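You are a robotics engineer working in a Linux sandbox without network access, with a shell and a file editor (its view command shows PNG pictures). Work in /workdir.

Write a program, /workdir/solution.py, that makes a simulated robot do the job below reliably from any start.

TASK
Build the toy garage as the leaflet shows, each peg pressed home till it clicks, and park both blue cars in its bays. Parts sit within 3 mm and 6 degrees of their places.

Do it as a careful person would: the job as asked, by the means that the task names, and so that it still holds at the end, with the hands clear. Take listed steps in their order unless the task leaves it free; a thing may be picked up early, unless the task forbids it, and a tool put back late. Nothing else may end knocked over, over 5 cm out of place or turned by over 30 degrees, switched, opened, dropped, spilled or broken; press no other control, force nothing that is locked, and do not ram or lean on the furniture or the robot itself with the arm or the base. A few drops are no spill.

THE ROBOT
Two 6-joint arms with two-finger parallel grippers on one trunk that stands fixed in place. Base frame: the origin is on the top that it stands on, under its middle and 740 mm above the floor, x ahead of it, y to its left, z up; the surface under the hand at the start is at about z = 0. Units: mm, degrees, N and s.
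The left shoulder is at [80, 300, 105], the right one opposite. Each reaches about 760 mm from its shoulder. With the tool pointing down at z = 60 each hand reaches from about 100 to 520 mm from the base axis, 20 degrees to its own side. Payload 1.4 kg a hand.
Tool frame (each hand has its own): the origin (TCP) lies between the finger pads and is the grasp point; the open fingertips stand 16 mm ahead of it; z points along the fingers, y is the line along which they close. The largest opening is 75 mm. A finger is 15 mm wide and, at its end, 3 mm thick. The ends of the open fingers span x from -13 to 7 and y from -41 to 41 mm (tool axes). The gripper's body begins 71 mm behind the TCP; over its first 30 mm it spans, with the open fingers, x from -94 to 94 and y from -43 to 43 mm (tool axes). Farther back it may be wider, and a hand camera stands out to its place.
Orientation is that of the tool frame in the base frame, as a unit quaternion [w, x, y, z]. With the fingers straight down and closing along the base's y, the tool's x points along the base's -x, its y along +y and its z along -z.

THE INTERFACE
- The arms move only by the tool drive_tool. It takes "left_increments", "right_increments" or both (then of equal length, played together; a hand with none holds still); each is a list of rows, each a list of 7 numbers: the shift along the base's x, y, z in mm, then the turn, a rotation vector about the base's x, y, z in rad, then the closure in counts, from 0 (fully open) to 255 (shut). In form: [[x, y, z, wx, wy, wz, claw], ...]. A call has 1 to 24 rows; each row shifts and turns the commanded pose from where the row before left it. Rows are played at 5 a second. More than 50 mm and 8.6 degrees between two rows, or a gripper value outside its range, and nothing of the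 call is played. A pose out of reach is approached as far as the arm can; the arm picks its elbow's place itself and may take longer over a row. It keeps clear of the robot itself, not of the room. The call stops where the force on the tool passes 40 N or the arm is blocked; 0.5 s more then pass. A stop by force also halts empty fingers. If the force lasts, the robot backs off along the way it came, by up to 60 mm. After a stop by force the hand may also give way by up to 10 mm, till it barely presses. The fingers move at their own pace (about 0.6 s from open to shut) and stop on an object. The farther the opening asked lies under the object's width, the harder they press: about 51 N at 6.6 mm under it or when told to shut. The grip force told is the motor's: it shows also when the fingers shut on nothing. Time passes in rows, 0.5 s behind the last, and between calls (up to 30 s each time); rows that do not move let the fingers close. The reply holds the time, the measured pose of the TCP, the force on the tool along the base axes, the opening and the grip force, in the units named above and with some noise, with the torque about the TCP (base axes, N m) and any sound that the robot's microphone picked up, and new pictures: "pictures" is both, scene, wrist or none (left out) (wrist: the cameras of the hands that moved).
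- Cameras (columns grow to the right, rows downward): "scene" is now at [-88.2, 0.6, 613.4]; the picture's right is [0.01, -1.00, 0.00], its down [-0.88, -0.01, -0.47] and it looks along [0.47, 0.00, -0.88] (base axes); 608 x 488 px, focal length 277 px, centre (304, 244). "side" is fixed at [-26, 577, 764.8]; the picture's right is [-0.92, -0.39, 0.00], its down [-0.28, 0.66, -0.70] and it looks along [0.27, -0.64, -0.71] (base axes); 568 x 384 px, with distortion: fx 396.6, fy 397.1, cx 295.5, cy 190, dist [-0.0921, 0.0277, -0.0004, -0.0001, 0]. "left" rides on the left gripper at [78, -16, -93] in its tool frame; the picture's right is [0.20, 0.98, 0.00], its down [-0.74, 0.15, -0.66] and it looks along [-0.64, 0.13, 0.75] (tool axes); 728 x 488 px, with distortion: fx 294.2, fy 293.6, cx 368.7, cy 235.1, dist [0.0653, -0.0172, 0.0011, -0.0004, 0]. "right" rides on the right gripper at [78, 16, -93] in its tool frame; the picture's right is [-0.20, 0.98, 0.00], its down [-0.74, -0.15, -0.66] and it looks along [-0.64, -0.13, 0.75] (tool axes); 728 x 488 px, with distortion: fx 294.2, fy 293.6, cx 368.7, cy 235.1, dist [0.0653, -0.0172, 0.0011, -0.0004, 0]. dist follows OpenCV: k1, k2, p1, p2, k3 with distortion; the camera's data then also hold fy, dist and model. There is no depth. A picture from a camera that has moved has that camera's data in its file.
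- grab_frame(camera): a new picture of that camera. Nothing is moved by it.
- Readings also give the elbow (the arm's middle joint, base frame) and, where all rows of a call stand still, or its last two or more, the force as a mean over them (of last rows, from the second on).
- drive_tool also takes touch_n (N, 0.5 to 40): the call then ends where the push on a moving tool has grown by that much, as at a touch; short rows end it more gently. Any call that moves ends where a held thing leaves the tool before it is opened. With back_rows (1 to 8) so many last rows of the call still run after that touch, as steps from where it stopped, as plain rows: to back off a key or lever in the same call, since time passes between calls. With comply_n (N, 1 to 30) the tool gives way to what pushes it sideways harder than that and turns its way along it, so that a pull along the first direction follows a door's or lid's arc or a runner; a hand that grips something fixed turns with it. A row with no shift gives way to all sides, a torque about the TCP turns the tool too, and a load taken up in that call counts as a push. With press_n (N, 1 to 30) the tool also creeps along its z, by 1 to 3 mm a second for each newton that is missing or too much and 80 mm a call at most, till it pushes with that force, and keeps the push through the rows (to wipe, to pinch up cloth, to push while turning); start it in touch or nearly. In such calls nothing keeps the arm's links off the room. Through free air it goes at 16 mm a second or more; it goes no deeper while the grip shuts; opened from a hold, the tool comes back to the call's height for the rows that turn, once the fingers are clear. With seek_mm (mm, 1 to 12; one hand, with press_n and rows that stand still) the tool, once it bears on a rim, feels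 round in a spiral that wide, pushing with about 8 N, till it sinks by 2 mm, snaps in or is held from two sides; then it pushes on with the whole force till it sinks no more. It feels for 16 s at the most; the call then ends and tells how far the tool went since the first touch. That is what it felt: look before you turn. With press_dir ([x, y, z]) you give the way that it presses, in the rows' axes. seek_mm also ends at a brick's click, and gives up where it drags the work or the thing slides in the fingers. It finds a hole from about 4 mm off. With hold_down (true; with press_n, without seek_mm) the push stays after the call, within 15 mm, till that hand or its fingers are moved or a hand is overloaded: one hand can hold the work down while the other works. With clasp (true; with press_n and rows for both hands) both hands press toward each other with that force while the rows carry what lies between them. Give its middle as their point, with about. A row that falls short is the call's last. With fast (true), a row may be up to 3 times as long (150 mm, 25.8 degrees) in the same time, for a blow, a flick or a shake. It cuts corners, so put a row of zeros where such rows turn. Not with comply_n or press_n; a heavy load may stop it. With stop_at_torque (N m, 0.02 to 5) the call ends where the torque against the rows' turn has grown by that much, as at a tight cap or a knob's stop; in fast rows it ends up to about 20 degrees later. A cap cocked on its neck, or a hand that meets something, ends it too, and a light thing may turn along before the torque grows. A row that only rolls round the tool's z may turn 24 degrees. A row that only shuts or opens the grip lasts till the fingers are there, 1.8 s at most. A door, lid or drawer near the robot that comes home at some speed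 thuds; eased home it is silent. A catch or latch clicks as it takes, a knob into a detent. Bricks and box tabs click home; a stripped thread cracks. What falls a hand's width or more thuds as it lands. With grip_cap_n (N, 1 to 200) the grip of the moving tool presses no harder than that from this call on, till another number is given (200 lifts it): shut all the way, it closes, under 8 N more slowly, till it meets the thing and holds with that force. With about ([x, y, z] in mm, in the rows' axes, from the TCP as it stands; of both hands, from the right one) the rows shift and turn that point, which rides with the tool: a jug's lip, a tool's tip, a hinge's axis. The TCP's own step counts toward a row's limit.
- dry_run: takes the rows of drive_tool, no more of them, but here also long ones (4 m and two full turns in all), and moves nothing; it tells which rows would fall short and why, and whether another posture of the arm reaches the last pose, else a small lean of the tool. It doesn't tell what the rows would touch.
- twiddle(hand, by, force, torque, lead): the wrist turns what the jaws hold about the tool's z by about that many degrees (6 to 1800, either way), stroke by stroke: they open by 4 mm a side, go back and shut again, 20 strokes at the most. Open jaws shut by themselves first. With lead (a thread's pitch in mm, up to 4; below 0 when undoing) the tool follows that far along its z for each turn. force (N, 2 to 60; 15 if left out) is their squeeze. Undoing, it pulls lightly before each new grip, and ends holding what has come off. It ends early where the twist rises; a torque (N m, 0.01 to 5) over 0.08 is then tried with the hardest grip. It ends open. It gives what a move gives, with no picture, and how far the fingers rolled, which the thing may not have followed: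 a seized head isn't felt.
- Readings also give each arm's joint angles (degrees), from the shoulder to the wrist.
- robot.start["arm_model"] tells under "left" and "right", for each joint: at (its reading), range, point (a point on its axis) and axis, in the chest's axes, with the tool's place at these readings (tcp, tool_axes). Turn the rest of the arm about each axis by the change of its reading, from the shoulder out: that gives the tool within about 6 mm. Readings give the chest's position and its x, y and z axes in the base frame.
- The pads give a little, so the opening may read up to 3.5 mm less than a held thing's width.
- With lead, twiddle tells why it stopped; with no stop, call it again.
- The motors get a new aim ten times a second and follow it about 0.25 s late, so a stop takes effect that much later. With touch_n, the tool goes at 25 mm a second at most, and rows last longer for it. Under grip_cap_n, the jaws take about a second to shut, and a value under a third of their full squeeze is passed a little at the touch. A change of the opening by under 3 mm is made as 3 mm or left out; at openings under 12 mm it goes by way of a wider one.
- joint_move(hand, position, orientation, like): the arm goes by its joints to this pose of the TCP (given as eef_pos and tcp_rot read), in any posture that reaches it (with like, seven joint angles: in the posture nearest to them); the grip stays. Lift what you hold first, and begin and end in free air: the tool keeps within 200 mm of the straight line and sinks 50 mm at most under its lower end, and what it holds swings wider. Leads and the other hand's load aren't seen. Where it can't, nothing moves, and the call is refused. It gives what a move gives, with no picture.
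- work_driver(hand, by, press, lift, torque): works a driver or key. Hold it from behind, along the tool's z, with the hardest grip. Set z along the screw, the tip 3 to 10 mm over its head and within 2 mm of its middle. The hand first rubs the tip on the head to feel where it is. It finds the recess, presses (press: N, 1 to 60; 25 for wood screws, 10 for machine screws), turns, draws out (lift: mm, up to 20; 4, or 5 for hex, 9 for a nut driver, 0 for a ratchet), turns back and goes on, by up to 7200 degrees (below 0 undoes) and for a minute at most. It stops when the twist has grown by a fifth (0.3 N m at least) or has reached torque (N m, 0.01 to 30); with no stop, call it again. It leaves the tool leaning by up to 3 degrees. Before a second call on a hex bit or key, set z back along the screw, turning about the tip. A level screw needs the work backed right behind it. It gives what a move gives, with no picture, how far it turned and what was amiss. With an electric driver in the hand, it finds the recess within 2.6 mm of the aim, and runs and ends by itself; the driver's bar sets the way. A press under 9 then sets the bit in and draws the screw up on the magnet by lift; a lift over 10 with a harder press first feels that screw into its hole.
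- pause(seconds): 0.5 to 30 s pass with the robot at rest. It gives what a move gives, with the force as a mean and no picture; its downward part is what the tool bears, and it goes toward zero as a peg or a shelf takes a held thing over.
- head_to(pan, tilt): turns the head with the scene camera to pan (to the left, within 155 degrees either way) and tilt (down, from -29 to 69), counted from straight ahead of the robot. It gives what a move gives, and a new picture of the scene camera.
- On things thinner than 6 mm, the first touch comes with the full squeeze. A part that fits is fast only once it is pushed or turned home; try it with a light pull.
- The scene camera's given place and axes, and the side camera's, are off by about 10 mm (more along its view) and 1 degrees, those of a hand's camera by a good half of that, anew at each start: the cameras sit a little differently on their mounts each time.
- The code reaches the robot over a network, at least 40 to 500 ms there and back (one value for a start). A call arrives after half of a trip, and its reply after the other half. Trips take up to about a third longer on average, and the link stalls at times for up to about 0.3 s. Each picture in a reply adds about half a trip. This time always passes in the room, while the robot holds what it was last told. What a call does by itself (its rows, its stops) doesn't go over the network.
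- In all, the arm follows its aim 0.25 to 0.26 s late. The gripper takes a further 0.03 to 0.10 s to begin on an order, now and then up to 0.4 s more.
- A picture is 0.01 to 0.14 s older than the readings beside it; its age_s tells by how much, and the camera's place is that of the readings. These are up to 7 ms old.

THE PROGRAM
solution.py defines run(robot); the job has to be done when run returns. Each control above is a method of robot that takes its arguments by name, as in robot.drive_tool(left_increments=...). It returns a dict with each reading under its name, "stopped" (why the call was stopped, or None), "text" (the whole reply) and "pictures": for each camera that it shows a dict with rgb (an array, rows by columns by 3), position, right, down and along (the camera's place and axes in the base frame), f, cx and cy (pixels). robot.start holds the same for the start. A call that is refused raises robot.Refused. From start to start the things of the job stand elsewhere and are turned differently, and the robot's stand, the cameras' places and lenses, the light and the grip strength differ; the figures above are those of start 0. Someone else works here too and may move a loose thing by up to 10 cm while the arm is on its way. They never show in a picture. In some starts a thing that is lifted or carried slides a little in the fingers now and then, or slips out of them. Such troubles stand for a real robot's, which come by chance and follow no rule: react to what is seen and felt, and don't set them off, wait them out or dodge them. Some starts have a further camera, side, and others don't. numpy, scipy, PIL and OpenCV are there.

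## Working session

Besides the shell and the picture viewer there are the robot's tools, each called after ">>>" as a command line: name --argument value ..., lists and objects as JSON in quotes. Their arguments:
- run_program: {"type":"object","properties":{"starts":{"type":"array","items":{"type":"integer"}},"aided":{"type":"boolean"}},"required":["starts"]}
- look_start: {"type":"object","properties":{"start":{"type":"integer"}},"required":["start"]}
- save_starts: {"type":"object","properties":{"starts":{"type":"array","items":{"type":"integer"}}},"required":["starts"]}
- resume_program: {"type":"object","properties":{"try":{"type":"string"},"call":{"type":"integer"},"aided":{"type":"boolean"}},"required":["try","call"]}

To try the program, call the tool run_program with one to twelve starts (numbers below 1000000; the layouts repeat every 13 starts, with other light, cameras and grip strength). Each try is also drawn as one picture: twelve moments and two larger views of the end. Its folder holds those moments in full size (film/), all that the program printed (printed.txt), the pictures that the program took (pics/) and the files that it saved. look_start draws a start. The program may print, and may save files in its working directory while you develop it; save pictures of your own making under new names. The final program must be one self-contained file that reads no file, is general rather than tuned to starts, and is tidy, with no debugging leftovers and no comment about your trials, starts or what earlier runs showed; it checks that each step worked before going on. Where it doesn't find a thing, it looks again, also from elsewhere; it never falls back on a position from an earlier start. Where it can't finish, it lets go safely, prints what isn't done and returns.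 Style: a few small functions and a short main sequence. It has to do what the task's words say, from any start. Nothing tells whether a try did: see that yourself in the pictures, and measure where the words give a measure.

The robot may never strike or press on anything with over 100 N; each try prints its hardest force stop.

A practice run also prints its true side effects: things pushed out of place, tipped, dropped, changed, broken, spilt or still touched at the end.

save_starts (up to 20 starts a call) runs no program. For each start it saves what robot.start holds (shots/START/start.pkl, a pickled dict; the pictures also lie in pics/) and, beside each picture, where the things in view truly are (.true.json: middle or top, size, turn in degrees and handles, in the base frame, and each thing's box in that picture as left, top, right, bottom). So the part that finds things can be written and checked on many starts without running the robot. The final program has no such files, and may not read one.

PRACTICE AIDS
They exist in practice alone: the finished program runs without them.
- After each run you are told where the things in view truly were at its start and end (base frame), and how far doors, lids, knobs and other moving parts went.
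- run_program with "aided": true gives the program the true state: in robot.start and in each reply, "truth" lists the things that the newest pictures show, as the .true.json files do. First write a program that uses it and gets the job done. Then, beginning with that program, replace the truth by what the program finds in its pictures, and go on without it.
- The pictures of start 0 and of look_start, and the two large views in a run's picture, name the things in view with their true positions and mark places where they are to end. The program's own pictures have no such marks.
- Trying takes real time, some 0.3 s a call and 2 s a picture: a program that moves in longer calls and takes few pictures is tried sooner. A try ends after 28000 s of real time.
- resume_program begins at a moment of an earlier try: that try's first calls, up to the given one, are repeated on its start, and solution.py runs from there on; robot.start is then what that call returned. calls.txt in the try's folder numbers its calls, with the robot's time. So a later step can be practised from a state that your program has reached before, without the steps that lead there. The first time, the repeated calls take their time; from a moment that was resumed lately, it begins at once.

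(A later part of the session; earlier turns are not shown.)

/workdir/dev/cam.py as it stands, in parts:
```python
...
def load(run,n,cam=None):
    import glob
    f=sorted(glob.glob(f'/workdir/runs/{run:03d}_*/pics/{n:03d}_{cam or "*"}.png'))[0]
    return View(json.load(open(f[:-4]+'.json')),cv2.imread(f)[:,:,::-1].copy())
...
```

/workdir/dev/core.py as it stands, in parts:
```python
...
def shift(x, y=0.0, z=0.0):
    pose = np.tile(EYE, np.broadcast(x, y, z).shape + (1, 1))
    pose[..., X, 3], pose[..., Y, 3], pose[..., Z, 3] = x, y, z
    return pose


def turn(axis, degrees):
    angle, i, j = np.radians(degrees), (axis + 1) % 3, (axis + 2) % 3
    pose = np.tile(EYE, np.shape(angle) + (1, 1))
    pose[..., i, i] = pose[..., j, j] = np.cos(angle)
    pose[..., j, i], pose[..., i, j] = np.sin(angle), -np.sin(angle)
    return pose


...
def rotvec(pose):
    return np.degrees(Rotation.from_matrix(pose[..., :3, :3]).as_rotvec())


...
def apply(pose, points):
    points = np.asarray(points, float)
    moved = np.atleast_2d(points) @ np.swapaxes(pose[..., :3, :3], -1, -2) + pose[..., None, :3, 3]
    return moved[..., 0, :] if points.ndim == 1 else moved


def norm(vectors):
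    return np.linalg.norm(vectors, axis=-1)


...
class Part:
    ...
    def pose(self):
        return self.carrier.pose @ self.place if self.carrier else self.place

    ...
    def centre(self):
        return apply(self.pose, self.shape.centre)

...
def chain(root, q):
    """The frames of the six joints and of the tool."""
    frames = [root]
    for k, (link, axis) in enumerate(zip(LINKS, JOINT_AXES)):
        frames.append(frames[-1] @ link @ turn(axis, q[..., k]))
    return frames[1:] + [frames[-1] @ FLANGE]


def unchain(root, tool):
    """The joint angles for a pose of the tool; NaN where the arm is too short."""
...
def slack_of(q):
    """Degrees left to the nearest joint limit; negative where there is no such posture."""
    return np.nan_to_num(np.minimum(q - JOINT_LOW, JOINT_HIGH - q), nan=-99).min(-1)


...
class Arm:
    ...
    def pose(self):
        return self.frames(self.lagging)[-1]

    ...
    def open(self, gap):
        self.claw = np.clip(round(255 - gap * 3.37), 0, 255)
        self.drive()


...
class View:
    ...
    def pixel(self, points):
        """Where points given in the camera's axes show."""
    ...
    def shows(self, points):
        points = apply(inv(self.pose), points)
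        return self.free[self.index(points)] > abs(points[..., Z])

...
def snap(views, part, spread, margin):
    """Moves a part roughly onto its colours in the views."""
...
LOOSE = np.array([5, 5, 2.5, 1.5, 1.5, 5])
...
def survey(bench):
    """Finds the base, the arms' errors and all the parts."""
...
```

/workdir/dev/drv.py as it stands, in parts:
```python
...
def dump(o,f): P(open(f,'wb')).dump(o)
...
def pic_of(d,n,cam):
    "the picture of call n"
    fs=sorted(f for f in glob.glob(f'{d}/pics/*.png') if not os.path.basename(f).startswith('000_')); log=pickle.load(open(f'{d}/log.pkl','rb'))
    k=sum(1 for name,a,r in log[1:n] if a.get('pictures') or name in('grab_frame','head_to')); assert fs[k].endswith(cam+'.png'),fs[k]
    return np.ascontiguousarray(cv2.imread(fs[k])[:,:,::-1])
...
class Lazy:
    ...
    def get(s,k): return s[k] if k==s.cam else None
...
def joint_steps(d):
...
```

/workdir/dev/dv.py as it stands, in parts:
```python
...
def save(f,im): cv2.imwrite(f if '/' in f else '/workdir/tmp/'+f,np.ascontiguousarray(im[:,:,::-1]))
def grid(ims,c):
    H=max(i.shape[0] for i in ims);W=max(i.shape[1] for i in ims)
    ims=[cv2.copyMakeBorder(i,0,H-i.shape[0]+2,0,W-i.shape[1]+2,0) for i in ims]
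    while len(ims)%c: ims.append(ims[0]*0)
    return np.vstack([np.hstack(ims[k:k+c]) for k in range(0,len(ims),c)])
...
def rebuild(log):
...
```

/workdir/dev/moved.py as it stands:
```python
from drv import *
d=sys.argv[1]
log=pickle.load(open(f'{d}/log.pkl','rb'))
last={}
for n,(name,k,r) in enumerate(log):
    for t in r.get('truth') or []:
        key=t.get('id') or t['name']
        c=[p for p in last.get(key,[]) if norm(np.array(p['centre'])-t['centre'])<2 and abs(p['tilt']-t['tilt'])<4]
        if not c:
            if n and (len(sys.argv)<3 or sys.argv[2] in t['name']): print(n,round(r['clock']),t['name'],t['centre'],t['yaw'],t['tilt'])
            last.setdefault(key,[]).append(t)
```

```bash
cd /workdir/dev; cat > t_a.py <<'E'
from drv import *
d='../runs/018_start2'
ims=[pic_of(d,n,'right') for n in (93,95,102)]
log=pickle.load(open(f'{d}/log.pkl','rb'))
ns=[n for n,(a,k,r) in enumerate(log) if k.get('pictures') and n<47]
ims.append(pic_of(d,ns[-2],'right' if 'right_increments' in log[ns[-2]][1] else 'left'))
save('a.png',grid(ims,2))
E
python t_a.py; cd ..; grep -v "track" runs/018_start9/out.txt | sed 's/ slid.*//' | cut -c1-130 | grep -v "look \|truth-m\|  press\|  down\|at grasp" | head -330 | tail -300
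```

```text
pick pillar [ 468.51 -384.67   45.05] right 234 [ 0.25  0.02 -0.97]
  gap 17.2 18 [ 1.4 -0.6  2.6]
  direct right [0.39  inf 2.78 0.41]
seat right [-0.06  0.25 -0.97] [  0.14  -0.42  56.97 119.25 119.15 -15.31]
  off [ 1.97 -3.23 33.92] [-0.29  0.38 -1.06]
  off [ 0.84  0.51 13.83] [-0.6   0.17 -0.24]
  aimed [-0.  0.] [ 0.84  0.51 13.83] [-0.6   0.17 -0.24]
  pecked [-0.5  -0.66  6.93] [ 0.  -1.7  0.3]
  jiggled [-0.21 -1.43  5.87] [0.3 0.3 0.3]
    [137] right  {'heard': 'snap'}
  off [ 0.38  0.18 -0.47] [ 0.06 -0.47 -0.02]
== checkpoint 141 pillar cpu 23 clock 313.5
pick pillar [ 468.2  -502.66   45.43] right 234 [ 0.25  0.01 -0.97]
  gap 17.2 18 [ 1.2 -1.1 -0.2]
  direct right [0.57  inf  inf 0.56]
seat right [ 0.25  0.05 -0.97] [ -0.04  -2.86  56.57 119.   120.78 -16.18]
  off [-11.61   4.47  35.11] [-0.63  0.08  1.9 ]
  off [-1.19 -1.1  13.67] [-0.54 -0.42 -0.55]
  aimed [-0.  0.] [ 0.17  0.7  13.53] [-0.33 -0.56 -1.2 ]
  pecked [-0.21  0.64  8.38] [-1.6 -0.3  1.5]
  jiggled [-0.16  0.86  4.92] [-1.3 -1.   1. ]
    [166] right  {'heard': 'snap'}
  off [0.4  0.44 0.92] [0.25 0.13 0.5 ]
== checkpoint 170 pillar cpu 24 clock 365.5
pick pillar [ 467.84 -444.67   46.08] right 234 [ 0.26  0.01 -0.96]
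  gap 17.2 18 [-1.5  0.4  0.7]
  direct right [0.29  inf  inf 0.29]
seat right [ 0.23  0.04 -0.97] [ -0.09  -1.13  56.05 120.36 120.67 -15.24]
  off [ 2.05  4.03 38.27] [0.74 1.19 0.68]
  off [-1.63 -0.85 14.79] [-0.    0.07  0.03]
  aimed [-0. -0.] [ 0.52  0.7  12.35] [-0.62  0.72  1.09]
  pecked [-0.98  0.09  4.2 ] [-1.7 -0.5  0.7]
    [192] right  {'heard': 'snap'}
  off [-0.7  -0.17  1.13] [-0.04 -0.4  -0.34]
== checkpoint 196 pillar cpu 26 clock 409.5
pick pillar [ 468.5  -325.76   46.76] right 330 [ 0.25 -0.02 -0.97]
  gap 17.2 18 [ 0.  -0.8 -0.2]
  direct right [ inf  inf 0.35 0.35]
seat right [ 0.25  0.07 -0.97] [ -0.66  -0.07  55.12   0.06 165.1    0.56]
  off [ 2.06  4.26 38.42] [ 0.71  0.58 -0.54]
  off [-0.46  0.44 14.12] [-0.18 -0.08  0.15]
  aimed [ 0. -0.] [ 0.09  0.88 13.81] [-0.12 -0.19 -0.64]
  pecked [-0.13  0.46  6.96] [ 0.1 -0.5  0.4]
  jiggled [-0.15  0.25  3.99] [-0.6 -0.9  0.5]
    [219] right  {'heard': 'snap'}
  off [ 0.05  0.31 -0.05] [-0.04 -0.5   0.54]
== checkpoint 223 deck cpu 28 clock 456.6
pick deck [375.82 164.83  24.88] right 24 [ 0.03  0.5  -0.86]
  gap 9.4 10 [1.6 0.6 0.6]
  direct right [1.17]
seat right [ 0.49  0.11 -0.86] [   4.07   -0.36   23.82 -173.37    0.42   47.  ]
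  off [-5.29  1.74 34.44] [-0.77  2.3   1.2 ]
  off [-3.22 -1.51 13.23] [-0.62  0.18 -0.76]
  aimed [ 0. -0.] [-0.12  0.29 14.38] [-0.64 -0.65  0.31]
  pecked [-0.07  0.09  4.91] [ 0.  -0.5  0.2]
  off [-0.05  0.4  -0.07] [-0.14 -0.61  0.28]
  off [-1.75 -1.77 13.55] [-0.64 -0.17  0.27]
  aimed [-1.13 -0.25] [-1.04  0.4  15.41] [-0.11 -0.35 -0.02]
  pecked [-0.94  0.63  4.25] [ 0.3 -0.3 -0.5]
  off [-0.03  0.18 -0.15] [ 0.03 -0.55  0.29]
  off [-0.16 -1.81 15.87] [ 0.14 -0.08 -0.31]
  aimed [-1.82 -0.27] [-2.09 -0.11 14.87] [ 0.48  0.56 -0.  ]
  pecked [ 0.29  1.76 11.74] [-1.8 -2.1  3.7]
  jiggled [ 4.49  4.7  11.28] [-0.3 -1.5  1.2]
  off [ 4.73  4.88 12.64] [ 0.39 -0.31 -0.38]
  off [ 4.61  4.6  17.97] [ 0.21  0.02 -0.62]
  aimed [-1.82 -0.27] [-2.16 -0.17 15.47] [0.22 0.67 0.05]
  pecked [ 0.76  2.67 12.32] [-2.3 -3.   3.2]
  jiggled [ 3.31  4.52 12.07] [-0.6 -1.1  1.3]
  off [ 3.57  4.38 13.01] [ 0.48 -0.19 -0.19]
  off [ 4.86  2.9  15.23] [ 0.67  0.44 -1.18]
  aimed [-1.82 -0.27] [-1.99 -0.62 14.05] [ 0.18  0.34 -0.08]
  pecked [-0.61  2.34 12.32] [-1.6 -2.8  3.4]
  jiggled [ 0.61  3.97 12.39] [-1.2 -1.7  1.3]
  off [-2.57  6.53 13.02] [-0.02 -0.52  1.73]
  off [-1.05  4.73 17.35] [0.32 0.16 0.71]
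  aimed [-1.82 -0.27] [-1.86 -0.36 14.31] [-0.55  0.04 -0.08]
  pecked [ 0.5   3.11 12.96] [-1.8 -2.5  3.6]
  jiggled [ 1.23  6.72 12.32] [ 0.  -1.8  2.6]
  off [-0.4   8.29 12.93] [-0.15 -0.53  0.67]
  off [ 1.15  6.07 15.5 ] [ 0.29  0.28 -0.37]
  aimed [-1.82 -0.27] [-1.33  0.18 14.94] [ 0.06 -0.25  0.16]
  pecked [ 0.46  3.25 12.81] [-1.7 -3.8  3.3]
  jiggled [ 2.5   6.43 12.66] [-0.8  0.1  1.6]
  off [ 2.37  6.98 13.44] [ 0.4  -0.34  0.61]
  off [ 1.81  8.31 19.13] [ 0.28 -0.56  1.22]
  aimed [-1.82 -0.27] [-2.03 -0.23 14.49] [-0.29 -0.53 -0.27]
  pecked [-0.3   2.68 12.35] [-2.8 -3.7  3.4]
  jiggled [ 1.53  3.26 12.22] [-2.3 -2.2  3.8]
  off [ 2.43  2.37 13.37] [-0.28 -0.8  -0.62]
the deck does not go home
  direct right [1.09]
seat right [ 0.48  0.11 -0.87] [   3.94   -0.33   23.87 -173.42    0.02   45.42]
  off [ 1.95  4.7  40.38] [-0.48 -1.01  0.48]
  off [ 2.53 -1.86 15.65] [ 0.16  0.51 -1.46]
  aimed [0. 0.] [-0.21 -0.02 15.55] [-0.28  0.37 -0.03]
  pecked [ 3.91  5.57 13.06] [-1.6 -2.1  2.5]
  jiggled [ 4.73  7.29 12.64] [-1.4 -2.2  3.3]
  off [ 4.57  7.65 13.04] [ 0.21 -0.17  0.35]
  off [ 4.28  8.86 18.71] [ 0.13 -0.4   0.81]
  aimed [-0.3 -0. ] [-0.19 -0.02 15.65] [-0.26 -0.63  0.27]
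  pecked [0.1  0.38 6.18] [-0.4 -0.5 -1.7]
  off [-0.37  0.03  0.45] [-0.22 -0.47 -0.51]
  off [ 0.78 -1.62 15.09] [ 0.07  0.23 -1.23]
  aimed [-1.08 -0.31] [-0.92 -0.45 14.69] [ 0.2   0.78 -0.34]
  pecked [ 1.17  1.69 12.75] [-3.2 -1.3  3.3]
  jiggled [ 4.61  4.63 12.18] [-2.  -3.3  3. ]
  off [ 4.42  5.21 12.97] [ 0.12 -0.21  0.03]
  off [ 5.6   3.86 16.27] [ 0.36  0.47 -0.67]
  aimed [-1.53 -0.33] [-1.14  0.01 14.62] [0.21 0.82 0.  ]
  pecked [ 1.64  3.76 12.24] [-2.  -2.9  3.5]
  jiggled [ 3.06  4.74 12.11] [0.6 0.7 1.7]
  off [ 2.89  5.16 13.12] [ 0.35 -0.03  0.02]
  off [ 2.9   5.82 19.43] [ 0.38 -0.04  0.25]
  aimed [-1.53 -0.33] [-1.91 -0.88 14.45] [-0.18  0.35  0.08]
  pecked [ 0.66  3.25 12.58] [-1.9 -1.6  3.6]
  jiggled [ 1.6   4.24 12.36] [-1.8 -2.2  3.4]
  off [ 2.1   4.36 13.23] [ 0.38 -0.08 -0.  ]
  off [ 2.75  2.26 14.52] [ 0.44  0.65 -0.75]
  aimed [-1.53 -0.33] [-1.39  0.11 14.29] [0.36 0.36 0.28]
  pecked [-0.74  1.49 12.67] [-1.3 -4.2  3.4]
  jiggled [ 1.66  5.09 12.32] [ 0.2 -2.   2.5]
  off [ 0.98  6.02 13.22] [ 0.33 -0.06  1.06]
  off [ 2.02  4.45 14.53] [0.52 0.57 0.3 ]
  aimed [-1.53 -0.33] [-1.9  -0.79 14.34] [ 0.26  0.86 -0.15]
  pecked [ 0.59  3.12 12.37] [-1.9 -3.3  3.4]
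  jiggled [ 2.24  4.46 12.54] [ 0.  -0.7  2.3]
  off [ 1.58  5.3  13.22] [0.6  0.26 0.35]
  off [ 3.47  5.   15.57] [ 0.96  0.62 -0.39]
  aimed [-1.53 -0.33] [-1.69 -0.64 15.2 ] [-0.03  0.1  -0.06]
  pecked [-1.52 -0.18 13.  ] [-1.8 -3.4  4.6]
  jiggled [ 1.66  5.46 12.53] [-0.5 -1.4  3.2]
  off [ 0.84  6.56 13.64] [ 0.48 -0.12  0.33]
the deck does not go home
  direct right [1.11]
seat right [ 0.48  0.11 -0.87] [   3.9    -0.37   23.75 -173.18   -0.16   45.77]
  off [-3.52  5.02 38.93] [-0.58 -0.09  1.82]
  off [-3.07 -0.87 15.85] [-0.48 -0.22  0.22]
  aimed [-0. -0.] [-0.25  0.12 14.62] [ 0.01  0.04 -0.02]
  pecked [-0.12  0.12  5.45] [-0.5 -0.4 -1.8]
  off [0.28 0.4  0.35] [-0.18 -0.35 -0.25]
  off [ 1.9   1.   20.91] [ 0.54 -0.47 -0.42]
  aimed [-0.92 -0.17] [-0.74 -0.76 14.86] [-0.07  0.35 -0.25]
  pecked [0.17 0.22 6.07] [-0.3 -0.5 -0.8]
  off [-0.    0.28  0.32] [-0.1  -0.27 -0.17]
  off [ 1.71  0.99 17.17] [ 0.31 -0.29 -0.46]
  aimed [-1.65 -0.12] [-1.89 -0.03 14.31] [0.29 0.43 0.13]
  pecked [ 0.96  2.14 12.26] [-2.2 -1.1  3.1]
  jiggled [ 2.96  4.   12.32] [-0.5 -1.8  1.9]
  off [ 3.72  3.71 13.05] [ 0.24 -0.13 -0.22]
  off [ 4.13  4.23 18.57] [ 0.3  -0.1  -0.19]
  aimed [-1.65 -0.12] [-1.7  -0.87 15.68] [ 0.09  0.59 -0.01]
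  pecked [ 0.65  1.66 12.73] [-1.7 -2.1  2.5]
  jiggled [ 3.91  4.27 12.17] [-0.6 -0.3  1.3]
  off [ 4.18  4.96 12.91] [ 0.14 -0.12 -0.16]
  off [ 5.34  3.95 16.32] [ 0.45  0.37 -0.74]
  aimed [-1.65 -0.12] [-1.47 -0.34 15.17] [ 0.27  0.2  -0.45]
  pecked [-0.33  1.8  12.54] [-2.4 -2.3  2.2]
  jiggled [ 0.97  4.49 12.1 ] [-1.1 -1.5  2.6]
  off [-1.18  5.96 13.  ] [-0.18 -0.5   0.77]
  off [ 1.24  4.05 17.26] [ 0.36  0.3  -0.51]
  aimed [-1.65 -0.12] [-1.93 -0.72 14.53] [-0.27  0.51  0.08]
  pecked [ 0.27  2.55 12.57] [-1.3 -2.6  3.4]
  jiggled [ 2.95  4.24 12.52] [-1.5 -3.5  2.3]
  off [ 3.6   3.73 12.43] [-0.27 -0.4   0.  ]
  off [ 4.39  3.01 17.86] [ 0.24  0.4  -0.06]
  aimed [-1.65 -0.12] [-1.21  0.2  15.4 ] [0.38 0.93 0.25]
  pecked [ 1.2   3.6  12.13] [-1.4 -3.2  4.4]
  jiggled [ 2.59  5.83 12.09] [-0.8 -2.4  1.9]
  off [ 2.12  6.58 13.09] [0.47 0.23 0.35]
  off [ 3.79  5.79 16.4 ] [ 0.85  0.9  -0.33]
  aimed [-1.65 -0.12] [-1.98 -0.38 14.77] [-0.09  0.26  0.07]
  pecked [-2.11  0.46 13.07] [-1.7 -3.   5. ]
  jiggled [ 1.02  5.48 12.78] [-0.3 -1.6  2.4]
  off [ 0.07  6.5  13.76] [0.6  0.04 0.34]
the deck does not go home
  direct right [1.11]
seat right [ 0.48  0.11 -0.87] [   3.85   -0.39   23.68 -173.11   -0.16   45.89]
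  off [-2.27  8.75 40.41] [-0.09 -0.49  2.04]
  off [ 0.26 -1.8  15.24] [-0.01  0.69 -1.52]
  aimed [-0.  0.] [ 0.52 -0.08 15.59] [-0.    0.65  0.  ]
  pecked [ 3.84  3.91 12.71] [-2.  -1.7  4. ]
  jiggled [ 5.26  6.   12.57] [-0.7 -0.1  2.6]
  off [ 4.97  6.65 13.04] [0.28 0.08 0.68]
  off [ 4.67  6.6  15.79] [0.22 0.13 0.83]
  aimed [-0.45 -0.01] [-0.45 -0.21 14.42] [0.51 0.14 0.  ]
  pecked [ 0.92 -0.09  4.64] [-1.1 -1.6 -1.9]
  off [-0.3   0.54  0.58] [-0.06 -0.07 -0.21]
  off [ 1.44  0.35 16.99] [ 0.33 -0.09 -0.78]
  aimed [-0.99 -0.27] [-0.58  0.21 15.1 ] [0.07 0.45 0.2 ]
  pecked [ 3.36  4.94 12.11] [-2.1 -2.7  2.3]
  jiggled [ 4.2   5.96 12.19] [-1.3 -0.9  1.7]
  off [ 4.46  6.41 12.93] [0.21 0.02 0.25]
  off [ 4.43  6.87 17.79] [ 0.15 -0.11  0.45]
  aimed [-0.99 -0.27] [-0.69  0.25 14.23] [ 0.2  -0.02  0.11]
  pecked [ 1.25  2.43 11.98] [-2.4 -4.2  2.6]
  jiggled [ 1.87  3.06 12.07] [-2.3 -2.1  3.1]
  off [ 2.92  1.86 13.29] [ 0.63  0.14 -1.  ]
  off [ 3.6   1.77 17.81] [ 0.61  0.38 -1.25]
  aimed [-0.99 -0.27] [-0.48 -0.22 15.48] [ 0.06  0.62 -0.09]
  pecked [ 2.08  4.16 12.82] [-0.6 -1.2  3.7]
  jiggled [ 3.86  7.55 12.38] [-1.4 -2.2  3.2]
  off [ 3.77  7.62 13.06] [0.47 0.26 0.32]
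  off [ 4.45  6.12 16.26] [ 0.57  0.85 -0.23]
  aimed [-0.99 -0.27] [-1.16  0.11 15.11] [-0.31  0.24  0.07]
  pecked [-0.08  3.07 13.39] [-2.  -2.4  3.5]
  jiggled [ 1.53  8.04 12.34] [-1.1 -2.1  4.2]
  off [ 1.55  8.36 13.17] [0.6  0.48 0.01]
  off [ 4.24  7.62 18.63] [ 1.26  1.24 -0.89]
  aimed [-0.99 -0.27] [-0.41 -0.06 15.52] [-0.17  0.77  0.04]
  pecked [ 0.42  1.77 14.02] [-1.2 -2.5  4.6]
  jiggled [ 2.64  9.36 12.59] [-0.5 -1.   2.3]
  off [ 1.22 10.83 13.37] [0.53 0.6  0.61]
  off [ 1.25 10.48 15.99] [0.5  0.69 0.53]
  aimed [-1.55 -0.24] [-1.64  0.68 14.95] [-0.11  0.02 -0.07]
  pecked [-0.84  2.72 13.54] [-0.7 -3.6  4.6]
  jiggled [ 2.24  8.33 12.87] [-0.7 -0.5  2.7]
  off [ 0.97  9.72 13.79] [ 0.37 -0.32  0.51]
the deck does not go home
  direct right [1.14]
seat right [ 0.49  0.11 -0.86] [   3.86   -0.39   23.61 -172.83   -0.23   46.61]
  off [-1.19 12.17 42.32] [-0.44 -0.58  1.85]
  off [ 2.17 -1.48 14.17] [ 0.42  0.73 -1.98]
  aimed [-0.  0.] [ 0.15 -0.41 14.89] [-0.19  0.47 -0.29]
  pecked [ 1.36  1.82 13.25] [-2.2 -2.8  2.6]
  jiggled [ 4.38  3.59 13.08] [-0.4 -1.2  1.7]
  off [ 4.73  3.3  13.61] [-0.07 -0.13  0.06]
  off [ 3.08  2.95 17.77] [-0.61 -0.15  0.46]
  aimed [-0.71 -0.13] [-0.91 -0.42 14.66] [-0.46  0.34 -0.09]
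  pecked [ 1.29  2.63 12.5 ] [-2.5 -2.6  3.1]
  jiggled [ 2.94  6.41 12.45] [-2.5 -1.9  2.9]
  off [ 3.01  7.25 12.87] [ 0.15  0.06 -0.15]
  off [ 3.97  5.2  15.  ] [ 0.44  0.71 -0.94]
  aimed [-0.71 -0.13] [-0.73 -0.57 14.98] [ 0.38  0.7  -0.17]
  pecked [ 1.49  2.95 12.14] [-1.4 -1.7  2.1]
  jiggled [ 2.74  4.85 12.01] [-0.6 -1.8  1.8]
  off [ 2.54  5.16 13.16] [ 0.42  0.32 -0.26]
  off [ 5.25  4.25 18.59] [ 1.03  1.   -1.31]
  aimed [-0.73  0.1 ] [-0.72  0.16 15.85] [-0.39  0.09  0.11]
  pecked [-0.37  1.35 13.74] [-0.9 -2.6  5.3]
  jiggled [ 1.95  9.4  12.61] [ 0.3 -1.1  3. ]
  off [ 0.89 10.37 13.43] [0.55 0.54 0.73]
  off [ 0.71  9.69 13.43] [0.42 0.6  0.64]
  aimed [-0.94  0.1 ] [-0.67  0.47 14.7 ] [-0.17 -0.35  0.07]
  pecked [ 0.18  2.56 13.17] [-1.3 -3.2  4.7]
  jiggled [ 2.43  7.25 12.8 ] [-0.5 -0.6  2.4]
  off [ 1.8   8.28 14.3 ] [ 0.63 -0.41  0.32]
  off [ 0.87  7.74 17.2 ] [ 0.27 -0.34  0.52]
  aimed [-1.05 -0.03] [-0.78  0.35 14.28] [-0.34 -0.2  -0.1 ]
  pecked [-0.83  0.59 13.48] [-1.  -3.2  5.4]
  jiggled [ 3.64  3.57 12.59] [-1.  -0.1  2.2]
  off [ 4.4   2.6  12.37] [-0.58 -0.91 -0.19]
  off [ 5.14  2.15 16.63] [-0.22 -0.35 -0.33]
  aimed [-0.94  0.1 ] [-0.73  0.13 14.66] [0.38 0.52 0.1 ]
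  pecked [-0.5   1.2  12.76] [-2.4 -3.2  3.5]
  jiggled [ 2.04  6.04 12.38] [-0.9 -2.4  3.8]
  off [ 1.88  6.4  13.36] [0.6  0.31 0.35]
  off [ 4.29  5.23 17.77] [ 1.04  0.99 -0.74]
  aimed [-0.94  0.1 ] [-1.32  0.26 15.22] [-0.09  0.38 -0.12]
  pecked [-0.5   2.43 13.82] [-0.5 -2.8  5.1]
  jiggled [ 2.82  9.68 13.34] [-1.2  0.2  2.7]
  off [ 2.02 10.76 13.66] [0.81 0.42 0.37]
the deck does not go home
  direct right [1.21]
seat right [ 0.5   0.12 -0.86] [   3.94   -0.37   23.55 -172.51   -0.23   47.92]
  off [-1.51 14.09 40.79] [-0.43 -0.46  2.5 ]
  off [ 2.22 -2.83 14.37] [ 0.35  1.03 -1.93]
  aimed [0. 0.] [-0.21  0.1  14.57] [0.07 0.87 0.1 ]
  pecked [ 2.39  3.57 12.61] [-2.3 -2.2  2.9]
  jiggled [ 4.48  6.43 12.36] [-1.5 -2.   1.9]
  off [ 3.74  7.26 13.06] [0.22 0.09 0.96]
  off [ 4.49  5.16 16.26] [0.3  0.72 0.13]
  aimed [-0.5   0.06] [-0.15  0.05 15.56] [0.4  0.92 0.11]
  pecked [ 4.15  5.29 12.06] [-1.8 -2.4  3.8]
  jiggled [ 5.4   7.01 12.43] [-1.4 -0.4  2.1]
  off [ 4.5   7.82 13.09] [0.39 0.23 0.74]
  off [ 2.69  8.81 18.05] [-0.1  -0.13  1.68]
  aimed [-0.5   0.06] [ 0.17 -0.68 14.94] [-0.61 -0.57  0.15]
  pecked [ 0.22 -0.29  5.66] [-1.  -1.  -0.9]
  off [1.06 0.14 0.4 ] [-0.07 -0.23 -0.64]
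  off [ 3.23  0.46 17.43] [ 0.33  0.13 -1.26]
  aimed [-0.84  0.02] [-1.59  0.21 15.09] [ 0.16  0.79 -0.08]
  pecked [ 1.82  3.36 11.91] [-2.6 -2.8  3. ]
  jiggled [ 2.83  4.17 11.99] [-1.  -2.3  3.3]
  off [ 3.25  4.19 13.11] [ 0.45  0.23 -0.36]
  off [ 6.44  3.21 17.03] [ 1.26  0.93 -1.71]
  aimed [-0.92 -0.09] [-1.27  0.06 14.84] [0.21 0.2  0.19]
  pecked [-1.02  1.18 12.93] [-1.3 -2.6  5.5]
  jiggled [ 1.82  5.41 12.66] [-1.1 -2.2  3.4]
  off [ 0.36  6.8  13.63] [ 0.47 -0.13  1.2 ]
  off [ 1.27  5.88 13.91] [0.67 0.24 0.62]
  aimed [-1.    0.07] [-1.07 -0.43 14.39] [-0.25  0.46 -0.19]
  pecked [-0.32  1.18 13.48] [-1.4 -3.1  4.4]
  jiggled [ 2.44  7.45 12.71] [ 0.4 -2.   2.3]
  off [ 2.    8.15 13.39] [0.59 0.31 0.04]
  off [ 4.04  6.66 16.79] [ 0.94  0.87 -1.06]
  aimed [-1.    0.07] [-1.08 -0.13 14.98] [ 0.52  1.06 -0.33]
  pecked [-0.04  2.31 13.16] [-1.8 -3.4  3.5]
  jiggled [ 1.99  6.24 12.83] [ 0.3 -1.6  2.3]
  off [ 1.47  6.98 13.36] [ 0.86  0.7  -0.18]
```

View /workdir/tmp/a.png

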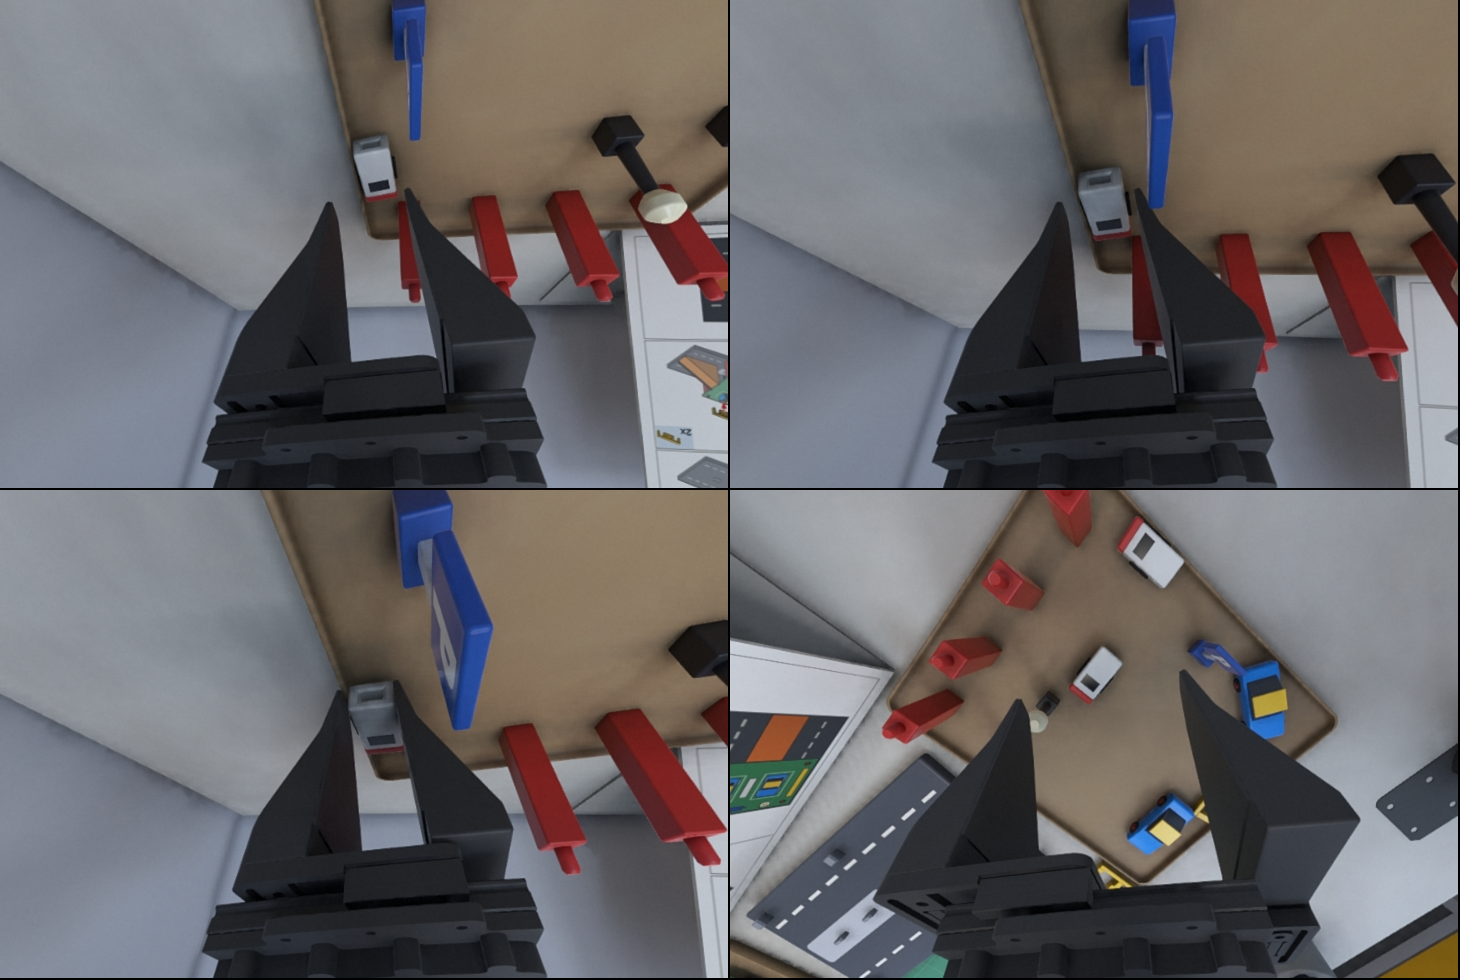

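```bash
cd /workdir
awk '/checkpoint 223/{f=1} f' runs/018_start9/out.txt | grep -v track | cut -c1-150 | sed -n 1,28p; cd dev; python moved.py ../runs/018_start9 deck | head -14; python - <<'E'
from dv import *
f=shift(60,300,0)
print('min tilt (deg, outward) for J4<=84; rows z, cols r')
rs=range(150,601,50); print('   ',list(rs))
for z in (20,60,90,110,130,150,170,200):
    row=[]
    for r in rs:
        t=np.arange(0,80)
        T=shift(60+r,300,z)@turn(Y,180-t)
        q=unchain(f,T); ok=slack_of(q)>1
        row.append(int(t[ok][0]) if ok.any() else -1)
    print(z,row)
E
```

```text
== checkpoint 223 deck cpu 28 clock 456.6
pick deck [375.82 164.83  24.88] right 24 [ 0.03  0.5  -0.86]
    [226] look right [ 1.   -1.82  1.6   0.02  0.34  0.04] deck:0.82/285
    [228] look right [ 0.67  0.59 -0.01  0.09  0.11  0.11] deck:0.76/269
  at grasp [ 0.12 -0.61  1.09  0.49 -0.53  0.15] [2.4 0.5 1.6]
  gap 9.4 10 [1.6 0.6 0.6]
    [235] look right [0 0 0 0 0 0]  slid [ 0.88 -0.37 -0.33 -0.43  0.34 -0.16]
      truth-mine (base frame) [-0.61 -1.07  0.72] yaw 73.0 tilt 1
  direct right [1.17]
seat right [ 0.49  0.11 -0.86] [   4.07   -0.36   23.82 -173.37    0.42   47.  ]
    [237] look right [-0.36  0.03  1.87 -0.06  0.78  0.09] base:1.00/11 pillar:0.67/51 pillar:0.00/0 pump:1.00/33 pump:0.00/0 pillar:0.00/0 slid [ 0.8
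      truth-mine (base frame) [1.44 0.3  0.72] yaw 1.0 tilt 3
  off [-5.29  1.74 34.44] [-0.77  2.3   1.2 ]
    [239] look right [ 0.97  0.56 -0.42  0.33 -0.43 -0.07] base:1.00/8 pillar:0.64/36 pillar:0.00/0 pillar:0.00/0 pump:1.00/25 pump:0.00/0 pillar:0.00
      truth-mine (base frame) [0.09 0.35 0.92] yaw 0.0 tilt 1
  off [-3.22 -1.51 13.23] [-0.62  0.18 -0.76]
  aimed [ 0. -0.] [-0.12  0.29 14.38] [-0.64 -0.65  0.31]
  pecked [-0.07  0.09  4.91] [ 0.  -0.5  0.2]
  down [-0.02  0.44 -0.14] [-0.1  1.7  0.6]
  press 10 [-1.67  0.5  -1.54] [-0.9  0.3  6.7]
  press 17 [-3.5  -0.4  -3.22] [ 0.3  0.2 15.1]
  press 22 [-5.36 -1.34 -5.5 ] [ 0.6  0.  18.6]
  press 27 [-6.6  -2.01 -9.18] [ 2.2  1.3 23.1]
  press 31 [-6.96 -2.14 -9.97] [ 0.9  2.1 25.6]
    [250] look right [-0.27 -0.11 -0.73  0.16  0.06 -0.15] base:1.00/7 pillar:0.60/48 pillar:0.33/12 pillar:0.89/9 pump:1.00/22 pump:0.00/0 pillar:1.0
      truth-mine (base frame) [0.06 0.17 0.22] yaw 0.0 tilt 0
  off [-0.05  0.4  -0.07] [-0.14 -0.61  0.28]
    [252] look right [ 0.38 -0.05  0.41 -0.17 -0.05  0.09] base:1.00/9 pillar:0.59/34 pillar:0.00/0 pillar:0.00/0 pump:1.00/25 pump:0.00/0 pillar:0.00
234 476 parking deck [370.0, 167.0, 56.0] -93.0 1
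236 481 parking deck [272.0, -69.0, 130.0] -165.0 3
238 484 parking deck [275.0, -72.0, 109.0] -166.0 1
240 487 parking deck [278.0, -70.0, 110.0] -166.0 0
242 490 parking deck [278.0, -70.0, 101.0] -165.0 2
243 492 parking deck [278.0, -70.0, 96.0] -166.0 0
251 502 parking deck [277.0, -72.0, 109.0] -166.0 1
254 506 parking deck [278.0, -69.0, 113.0] -166.0 0
266 524 parking deck [277.0, -72.0, 111.0] -166.0 0
268 526 parking deck [274.0, -69.0, 110.0] -165.0 1
271 532 parking deck [278.0, -68.0, 108.0] -165.0 1
272 536 parking deck [282.0, -65.0, 107.0] -166.0 0
274 538 parking deck [281.0, -66.0, 112.0] -166.0 0
276 541 parking deck [276.0, -70.0, 109.0] -165.0 1
min tilt (deg, outward) for J4<=84; rows z, cols r
    [150, 200, 250, 300, 350, 400, 450, 500, 550, 600]
20 [0, 0, 0, 0, 0, 0, 0, 9, 21, 32]
60 [0, 0, 0, 0, 0, 0, 3, 13, 24, 35]
90 [0, 0, 0, 0, 0, 0, 7, 16, 27, 38]
110 [0, 0, 0, 0, 0, 2, 9, 18, 29, 40]
130 [0, 0, 0, 0, 0, 6, 12, 21, 31, 42]
150 [0, 0, 0, 0, 4, 9, 15, 24, 34, 44]
170 [8, 3, 3, 4, 8, 12, 18, 26, 36, 46]
200 [18, 12, 10, 11, 13, 17, 23, 31, 41, 50]
```

```bash
cd /workdir/dev; cat u10.py; cat > t_b.py <<'E'
from drv import *
ims=[]
for s in range(13):
    st=pickle.load(open(f'../shots/{s}/start.pkl','rb'))
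    ims.append(cv2.resize(st['pictures']['scene']['rgb'][20:320,60:560],None,fx=.78,fy=.78,interpolation=cv2.INTER_AREA))
save('a.png',grid(ims,4))
E
python t_b.py
```

```text
from drv import *
for s in map(int,sys.argv[1:]):
    log=pickle.load(open(f'../runs/010_start{s}/log.pkl','rb')); bench,views=rebuild(log); t=time.time()
    core.tour=lambda b:views; D=[]
    core.search=lambda b,v,n,d:D.extend(d)
    survey(bench); out,M=compare(bench.parts,truth_of(s),False); print(s,len(bench.parts),' '.join(f'{p.shape.name[:3]}{d:.0f}' for p,e,d in out),'| missing',{k.name:v for k,v in missing(bench).items()},'doubt',[(p.shape.name,round(min(norm(p.centre-t['centre']) for t in truth_of(s) if KINDS[t['name']] is p.shape))) for p in D],'slack',np.abs([v.slack for v in views]).max(0),round(time.time()-t),flush=True)
    dump(bench,f'../tmp/b{s}.pkl')
```

View /workdir/tmp/a.png

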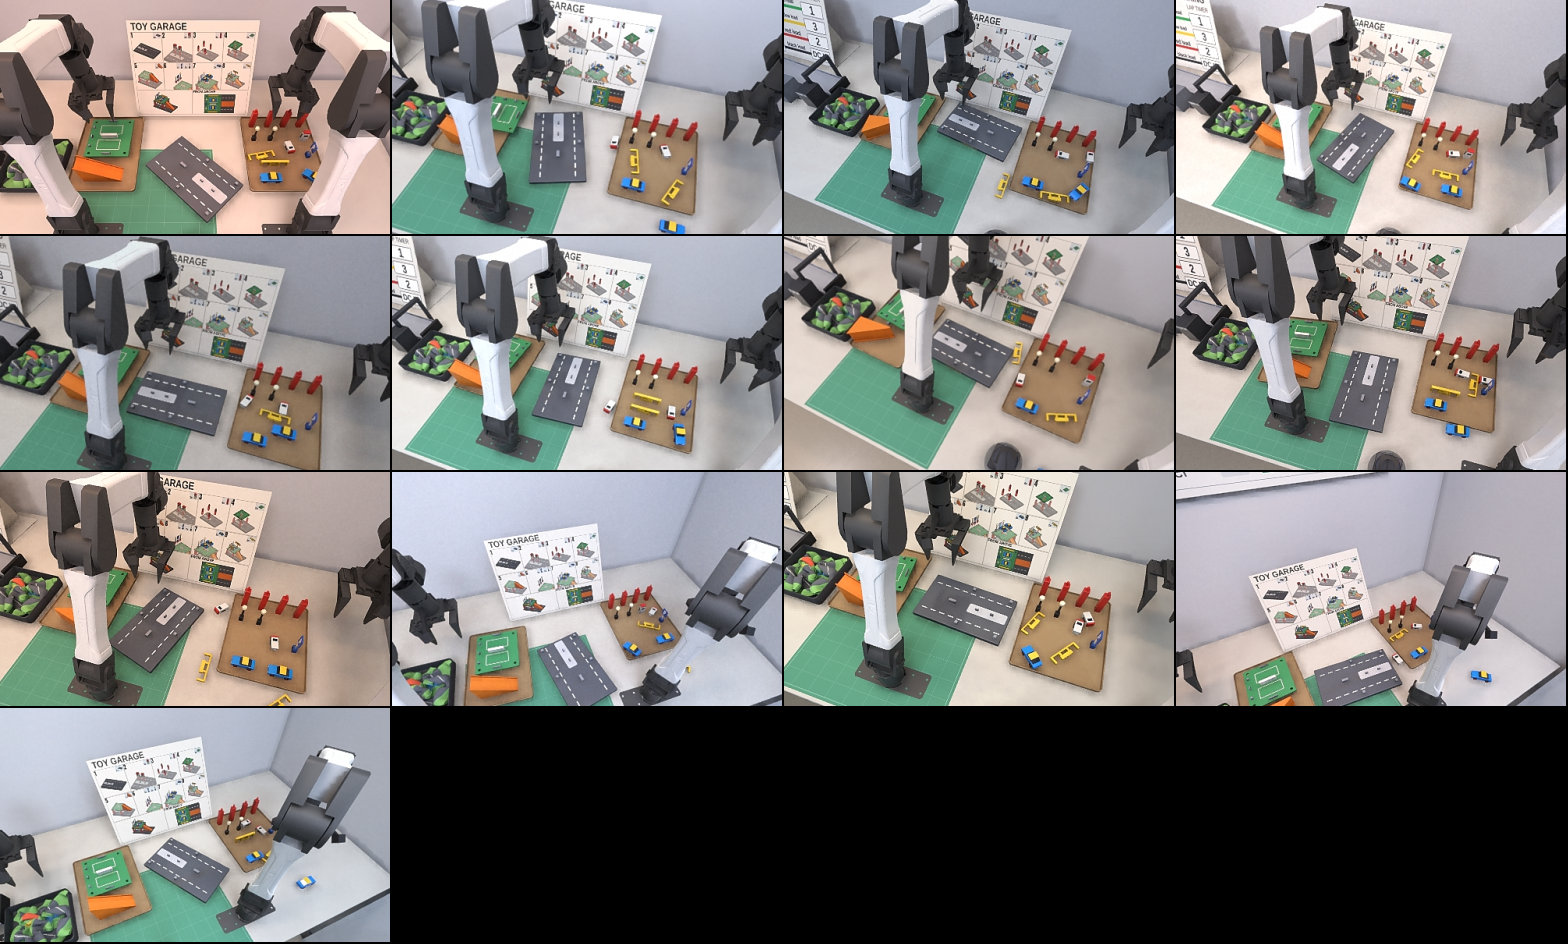

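```bash
cd /workdir/dev; cat > t_c.py <<'E'
from drv import *
for d,ns in (('../runs/018_start2',(322,323,324,337,338)),('../runs/018_start9',range(244,249)),('../runs/018_start0',(270,271))):
    for n,name,aims,q0,q,r in joint_steps(d):
        if n in ns:
            f=shift(60,300 if name=='left' else -300,0); A,B=chain(f,aims[-1])[-1],chain(f,q)[-1]
            print(n,len(aims),'q',q,'lead',aims[-1]-q,'mm',round(norm(A[:3,3]-B[:3,3])),'deg',round(norm(rotvec(A@inv(B)))),r[name+'_ft_force'],r['stopped'] and 'STOP')
E
python t_c.py
cat > t_d.py <<'E'
from drv import *
s=int(sys.argv[1])
log=pickle.load(open(f'../runs/010_start{s}/log.pkl','rb')); bench,views=rebuild(log)
core.tour=lambda b:views; core.search=lambda *a:None
survey(bench)
pickle.dump((bench.parts,[(v.pose,v.rgb,v.focal,v.middle,v.distortion,v.free) for v in views]),open(f'../tmp/sv{s}.pkl','wb'))
# top-down rectified mosaics at height h
def top(v,h,x0,x1,y0,y1,k=2):
    xs,ys=np.meshgrid(np.arange(x1,x0,-1/k),np.arange(y1,y0,-1/k),indexing='ij'); P=np.stack([xs,ys,0*xs+h],-1).reshape(-1,3)
    u=v.pixel(apply(inv(v.pose),P)).reshape(*xs.shape,2).astype(np.float32)
    return cv2.remap(v.rgb,u,None,cv2.INTER_LINEAR)
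m=bench.middle
for nm,(y0,y1) in dict(r=(m-450,m-150),l=(m+150,m+450)).items():
    c=np.array([330,(y0+y1)/2,0]); vs=sorted(views,key=lambda v:-v.shows(c+np.mgrid[-140:141:20,-120:121:20,0:1].reshape(3,-1).T).mean())[:3]
    save(nm+'.png',grid([top(v,10,160,520,y0,y1) for v in vs],3)); print(nm,y0,y1,[v.pose[:3,3] for v in vs])
print([(p.shape.name,p.centre.round(1)) for p in bench.parts if p.shape in (PILLAR,DECK)])
E
python t_d.py 0
```

```text
322 4 q [ 43.7   45.95  67.31   9.86  31.79 -20.55] lead [-0.2  -0.72  1.19 -1.24  0.64 -0.67] mm 3 deg 1 [1.7, 1.0, 3.2] None
323 6 q [ 43.92  45.97  68.17   9.39  31.57 -20.5 ] lead [ 0.17  4.45  2.5   9.06 -2.55 -0.14] mm 96 deg 16 [0.4, 1.1, 10.5] None
324 5 q [ 43.92  45.94  68.17   9.11  31.63 -20.5 ] lead [ 0.19  7.49  4.54 15.7  -4.37 -0.14] mm 163 deg 28 [1.3, 2.3, 1.7] STOP
337 6 q [ 44.21  44.94  66.04  16.91  30.6  -22.  ] lead [-0.03  3.63  2.75  8.03 -2.25  0.19] mm 85 deg 15 [-1.2, 0.7, 9.4] None
338 5 q [ 44.27  44.84  65.84  16.58  30.65 -21.96] lead [-0.13  6.69  5.01 14.69 -4.19  0.15] mm 152 deg 27 [0.6, -0.1, 1.8] STOP
244 5 q [ 53.6   -5.81 115.2   44.73 -18.26  31.59] lead [-0.2   2.21  1.92  3.62  1.54 -0.32] mm 35 deg 8 [-0.9, 0.3, 6.7] None
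245 4 q [ 53.52  -5.68 115.29  45.03 -17.98  31.46] lead [-0.1   3.56  3.43  6.05  2.45 -0.17] mm 59 deg 13 [0.3, 0.2, 15.1] None
246 4 q [ 53.71  -5.62 115.62  45.1  -17.86  31.61] lead [-0.28  4.55  4.25  7.94  3.18 -0.31] mm 74 deg 17 [0.6, 0.0, 18.6] None
247 4 q [ 53.71  -5.15 115.85  45.09 -17.68  31.58] lead [-0.27  5.14  5.16  9.9   3.84 -0.27] mm 88 deg 21 [2.2, 1.3, 23.1] None
248 4 q [ 53.58  -5.03 115.87  45.13 -17.61  31.59] lead [-0.14  5.86  6.06 11.42  4.45 -0.27] mm 102 deg 24 [0.9, 2.1, 25.6] None
270 6 q [ 72.44 -39.17 149.9   15.56 -21.71  16.87] lead [-0.21  1.12  2.92  9.97  1.68 -0.05] mm 67 deg 14 [-0.4, 0.8, 7.6] None
271 5 q [ 72.43 -39.22 149.97  15.72 -21.54  16.83] lead [-0.18  2.52  5.02 17.16  3.06 -0.  ] mm 115 deg 25 [-1.1, 1.7, 11.5] None
r -455.24042464691786 -155.24042464691786 [array([ 109.81, -163.69,  218.76]), array([ 364.7 , -203.7 ,  261.69]), array([172.36, 125.74, 219.38])]
l 144.75957535308214 444.75957535308214 [array([ 328.49, -195.86,  226.73]), array([202.87, 403.49, 235.57]), array([261.54, 215.44, 258.71])]
[('deck', array([406.1, 286. ,  25. ])), ('pillar', array([ 467. , -401.9,   46.6])), ('pillar', array([ 468.4, -284.7,   46. ])), ('pillar', array([ 468.9, -226. ,   45.8])), ('pillar', array([ 467.6, -343. ,   46.5]))]
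```

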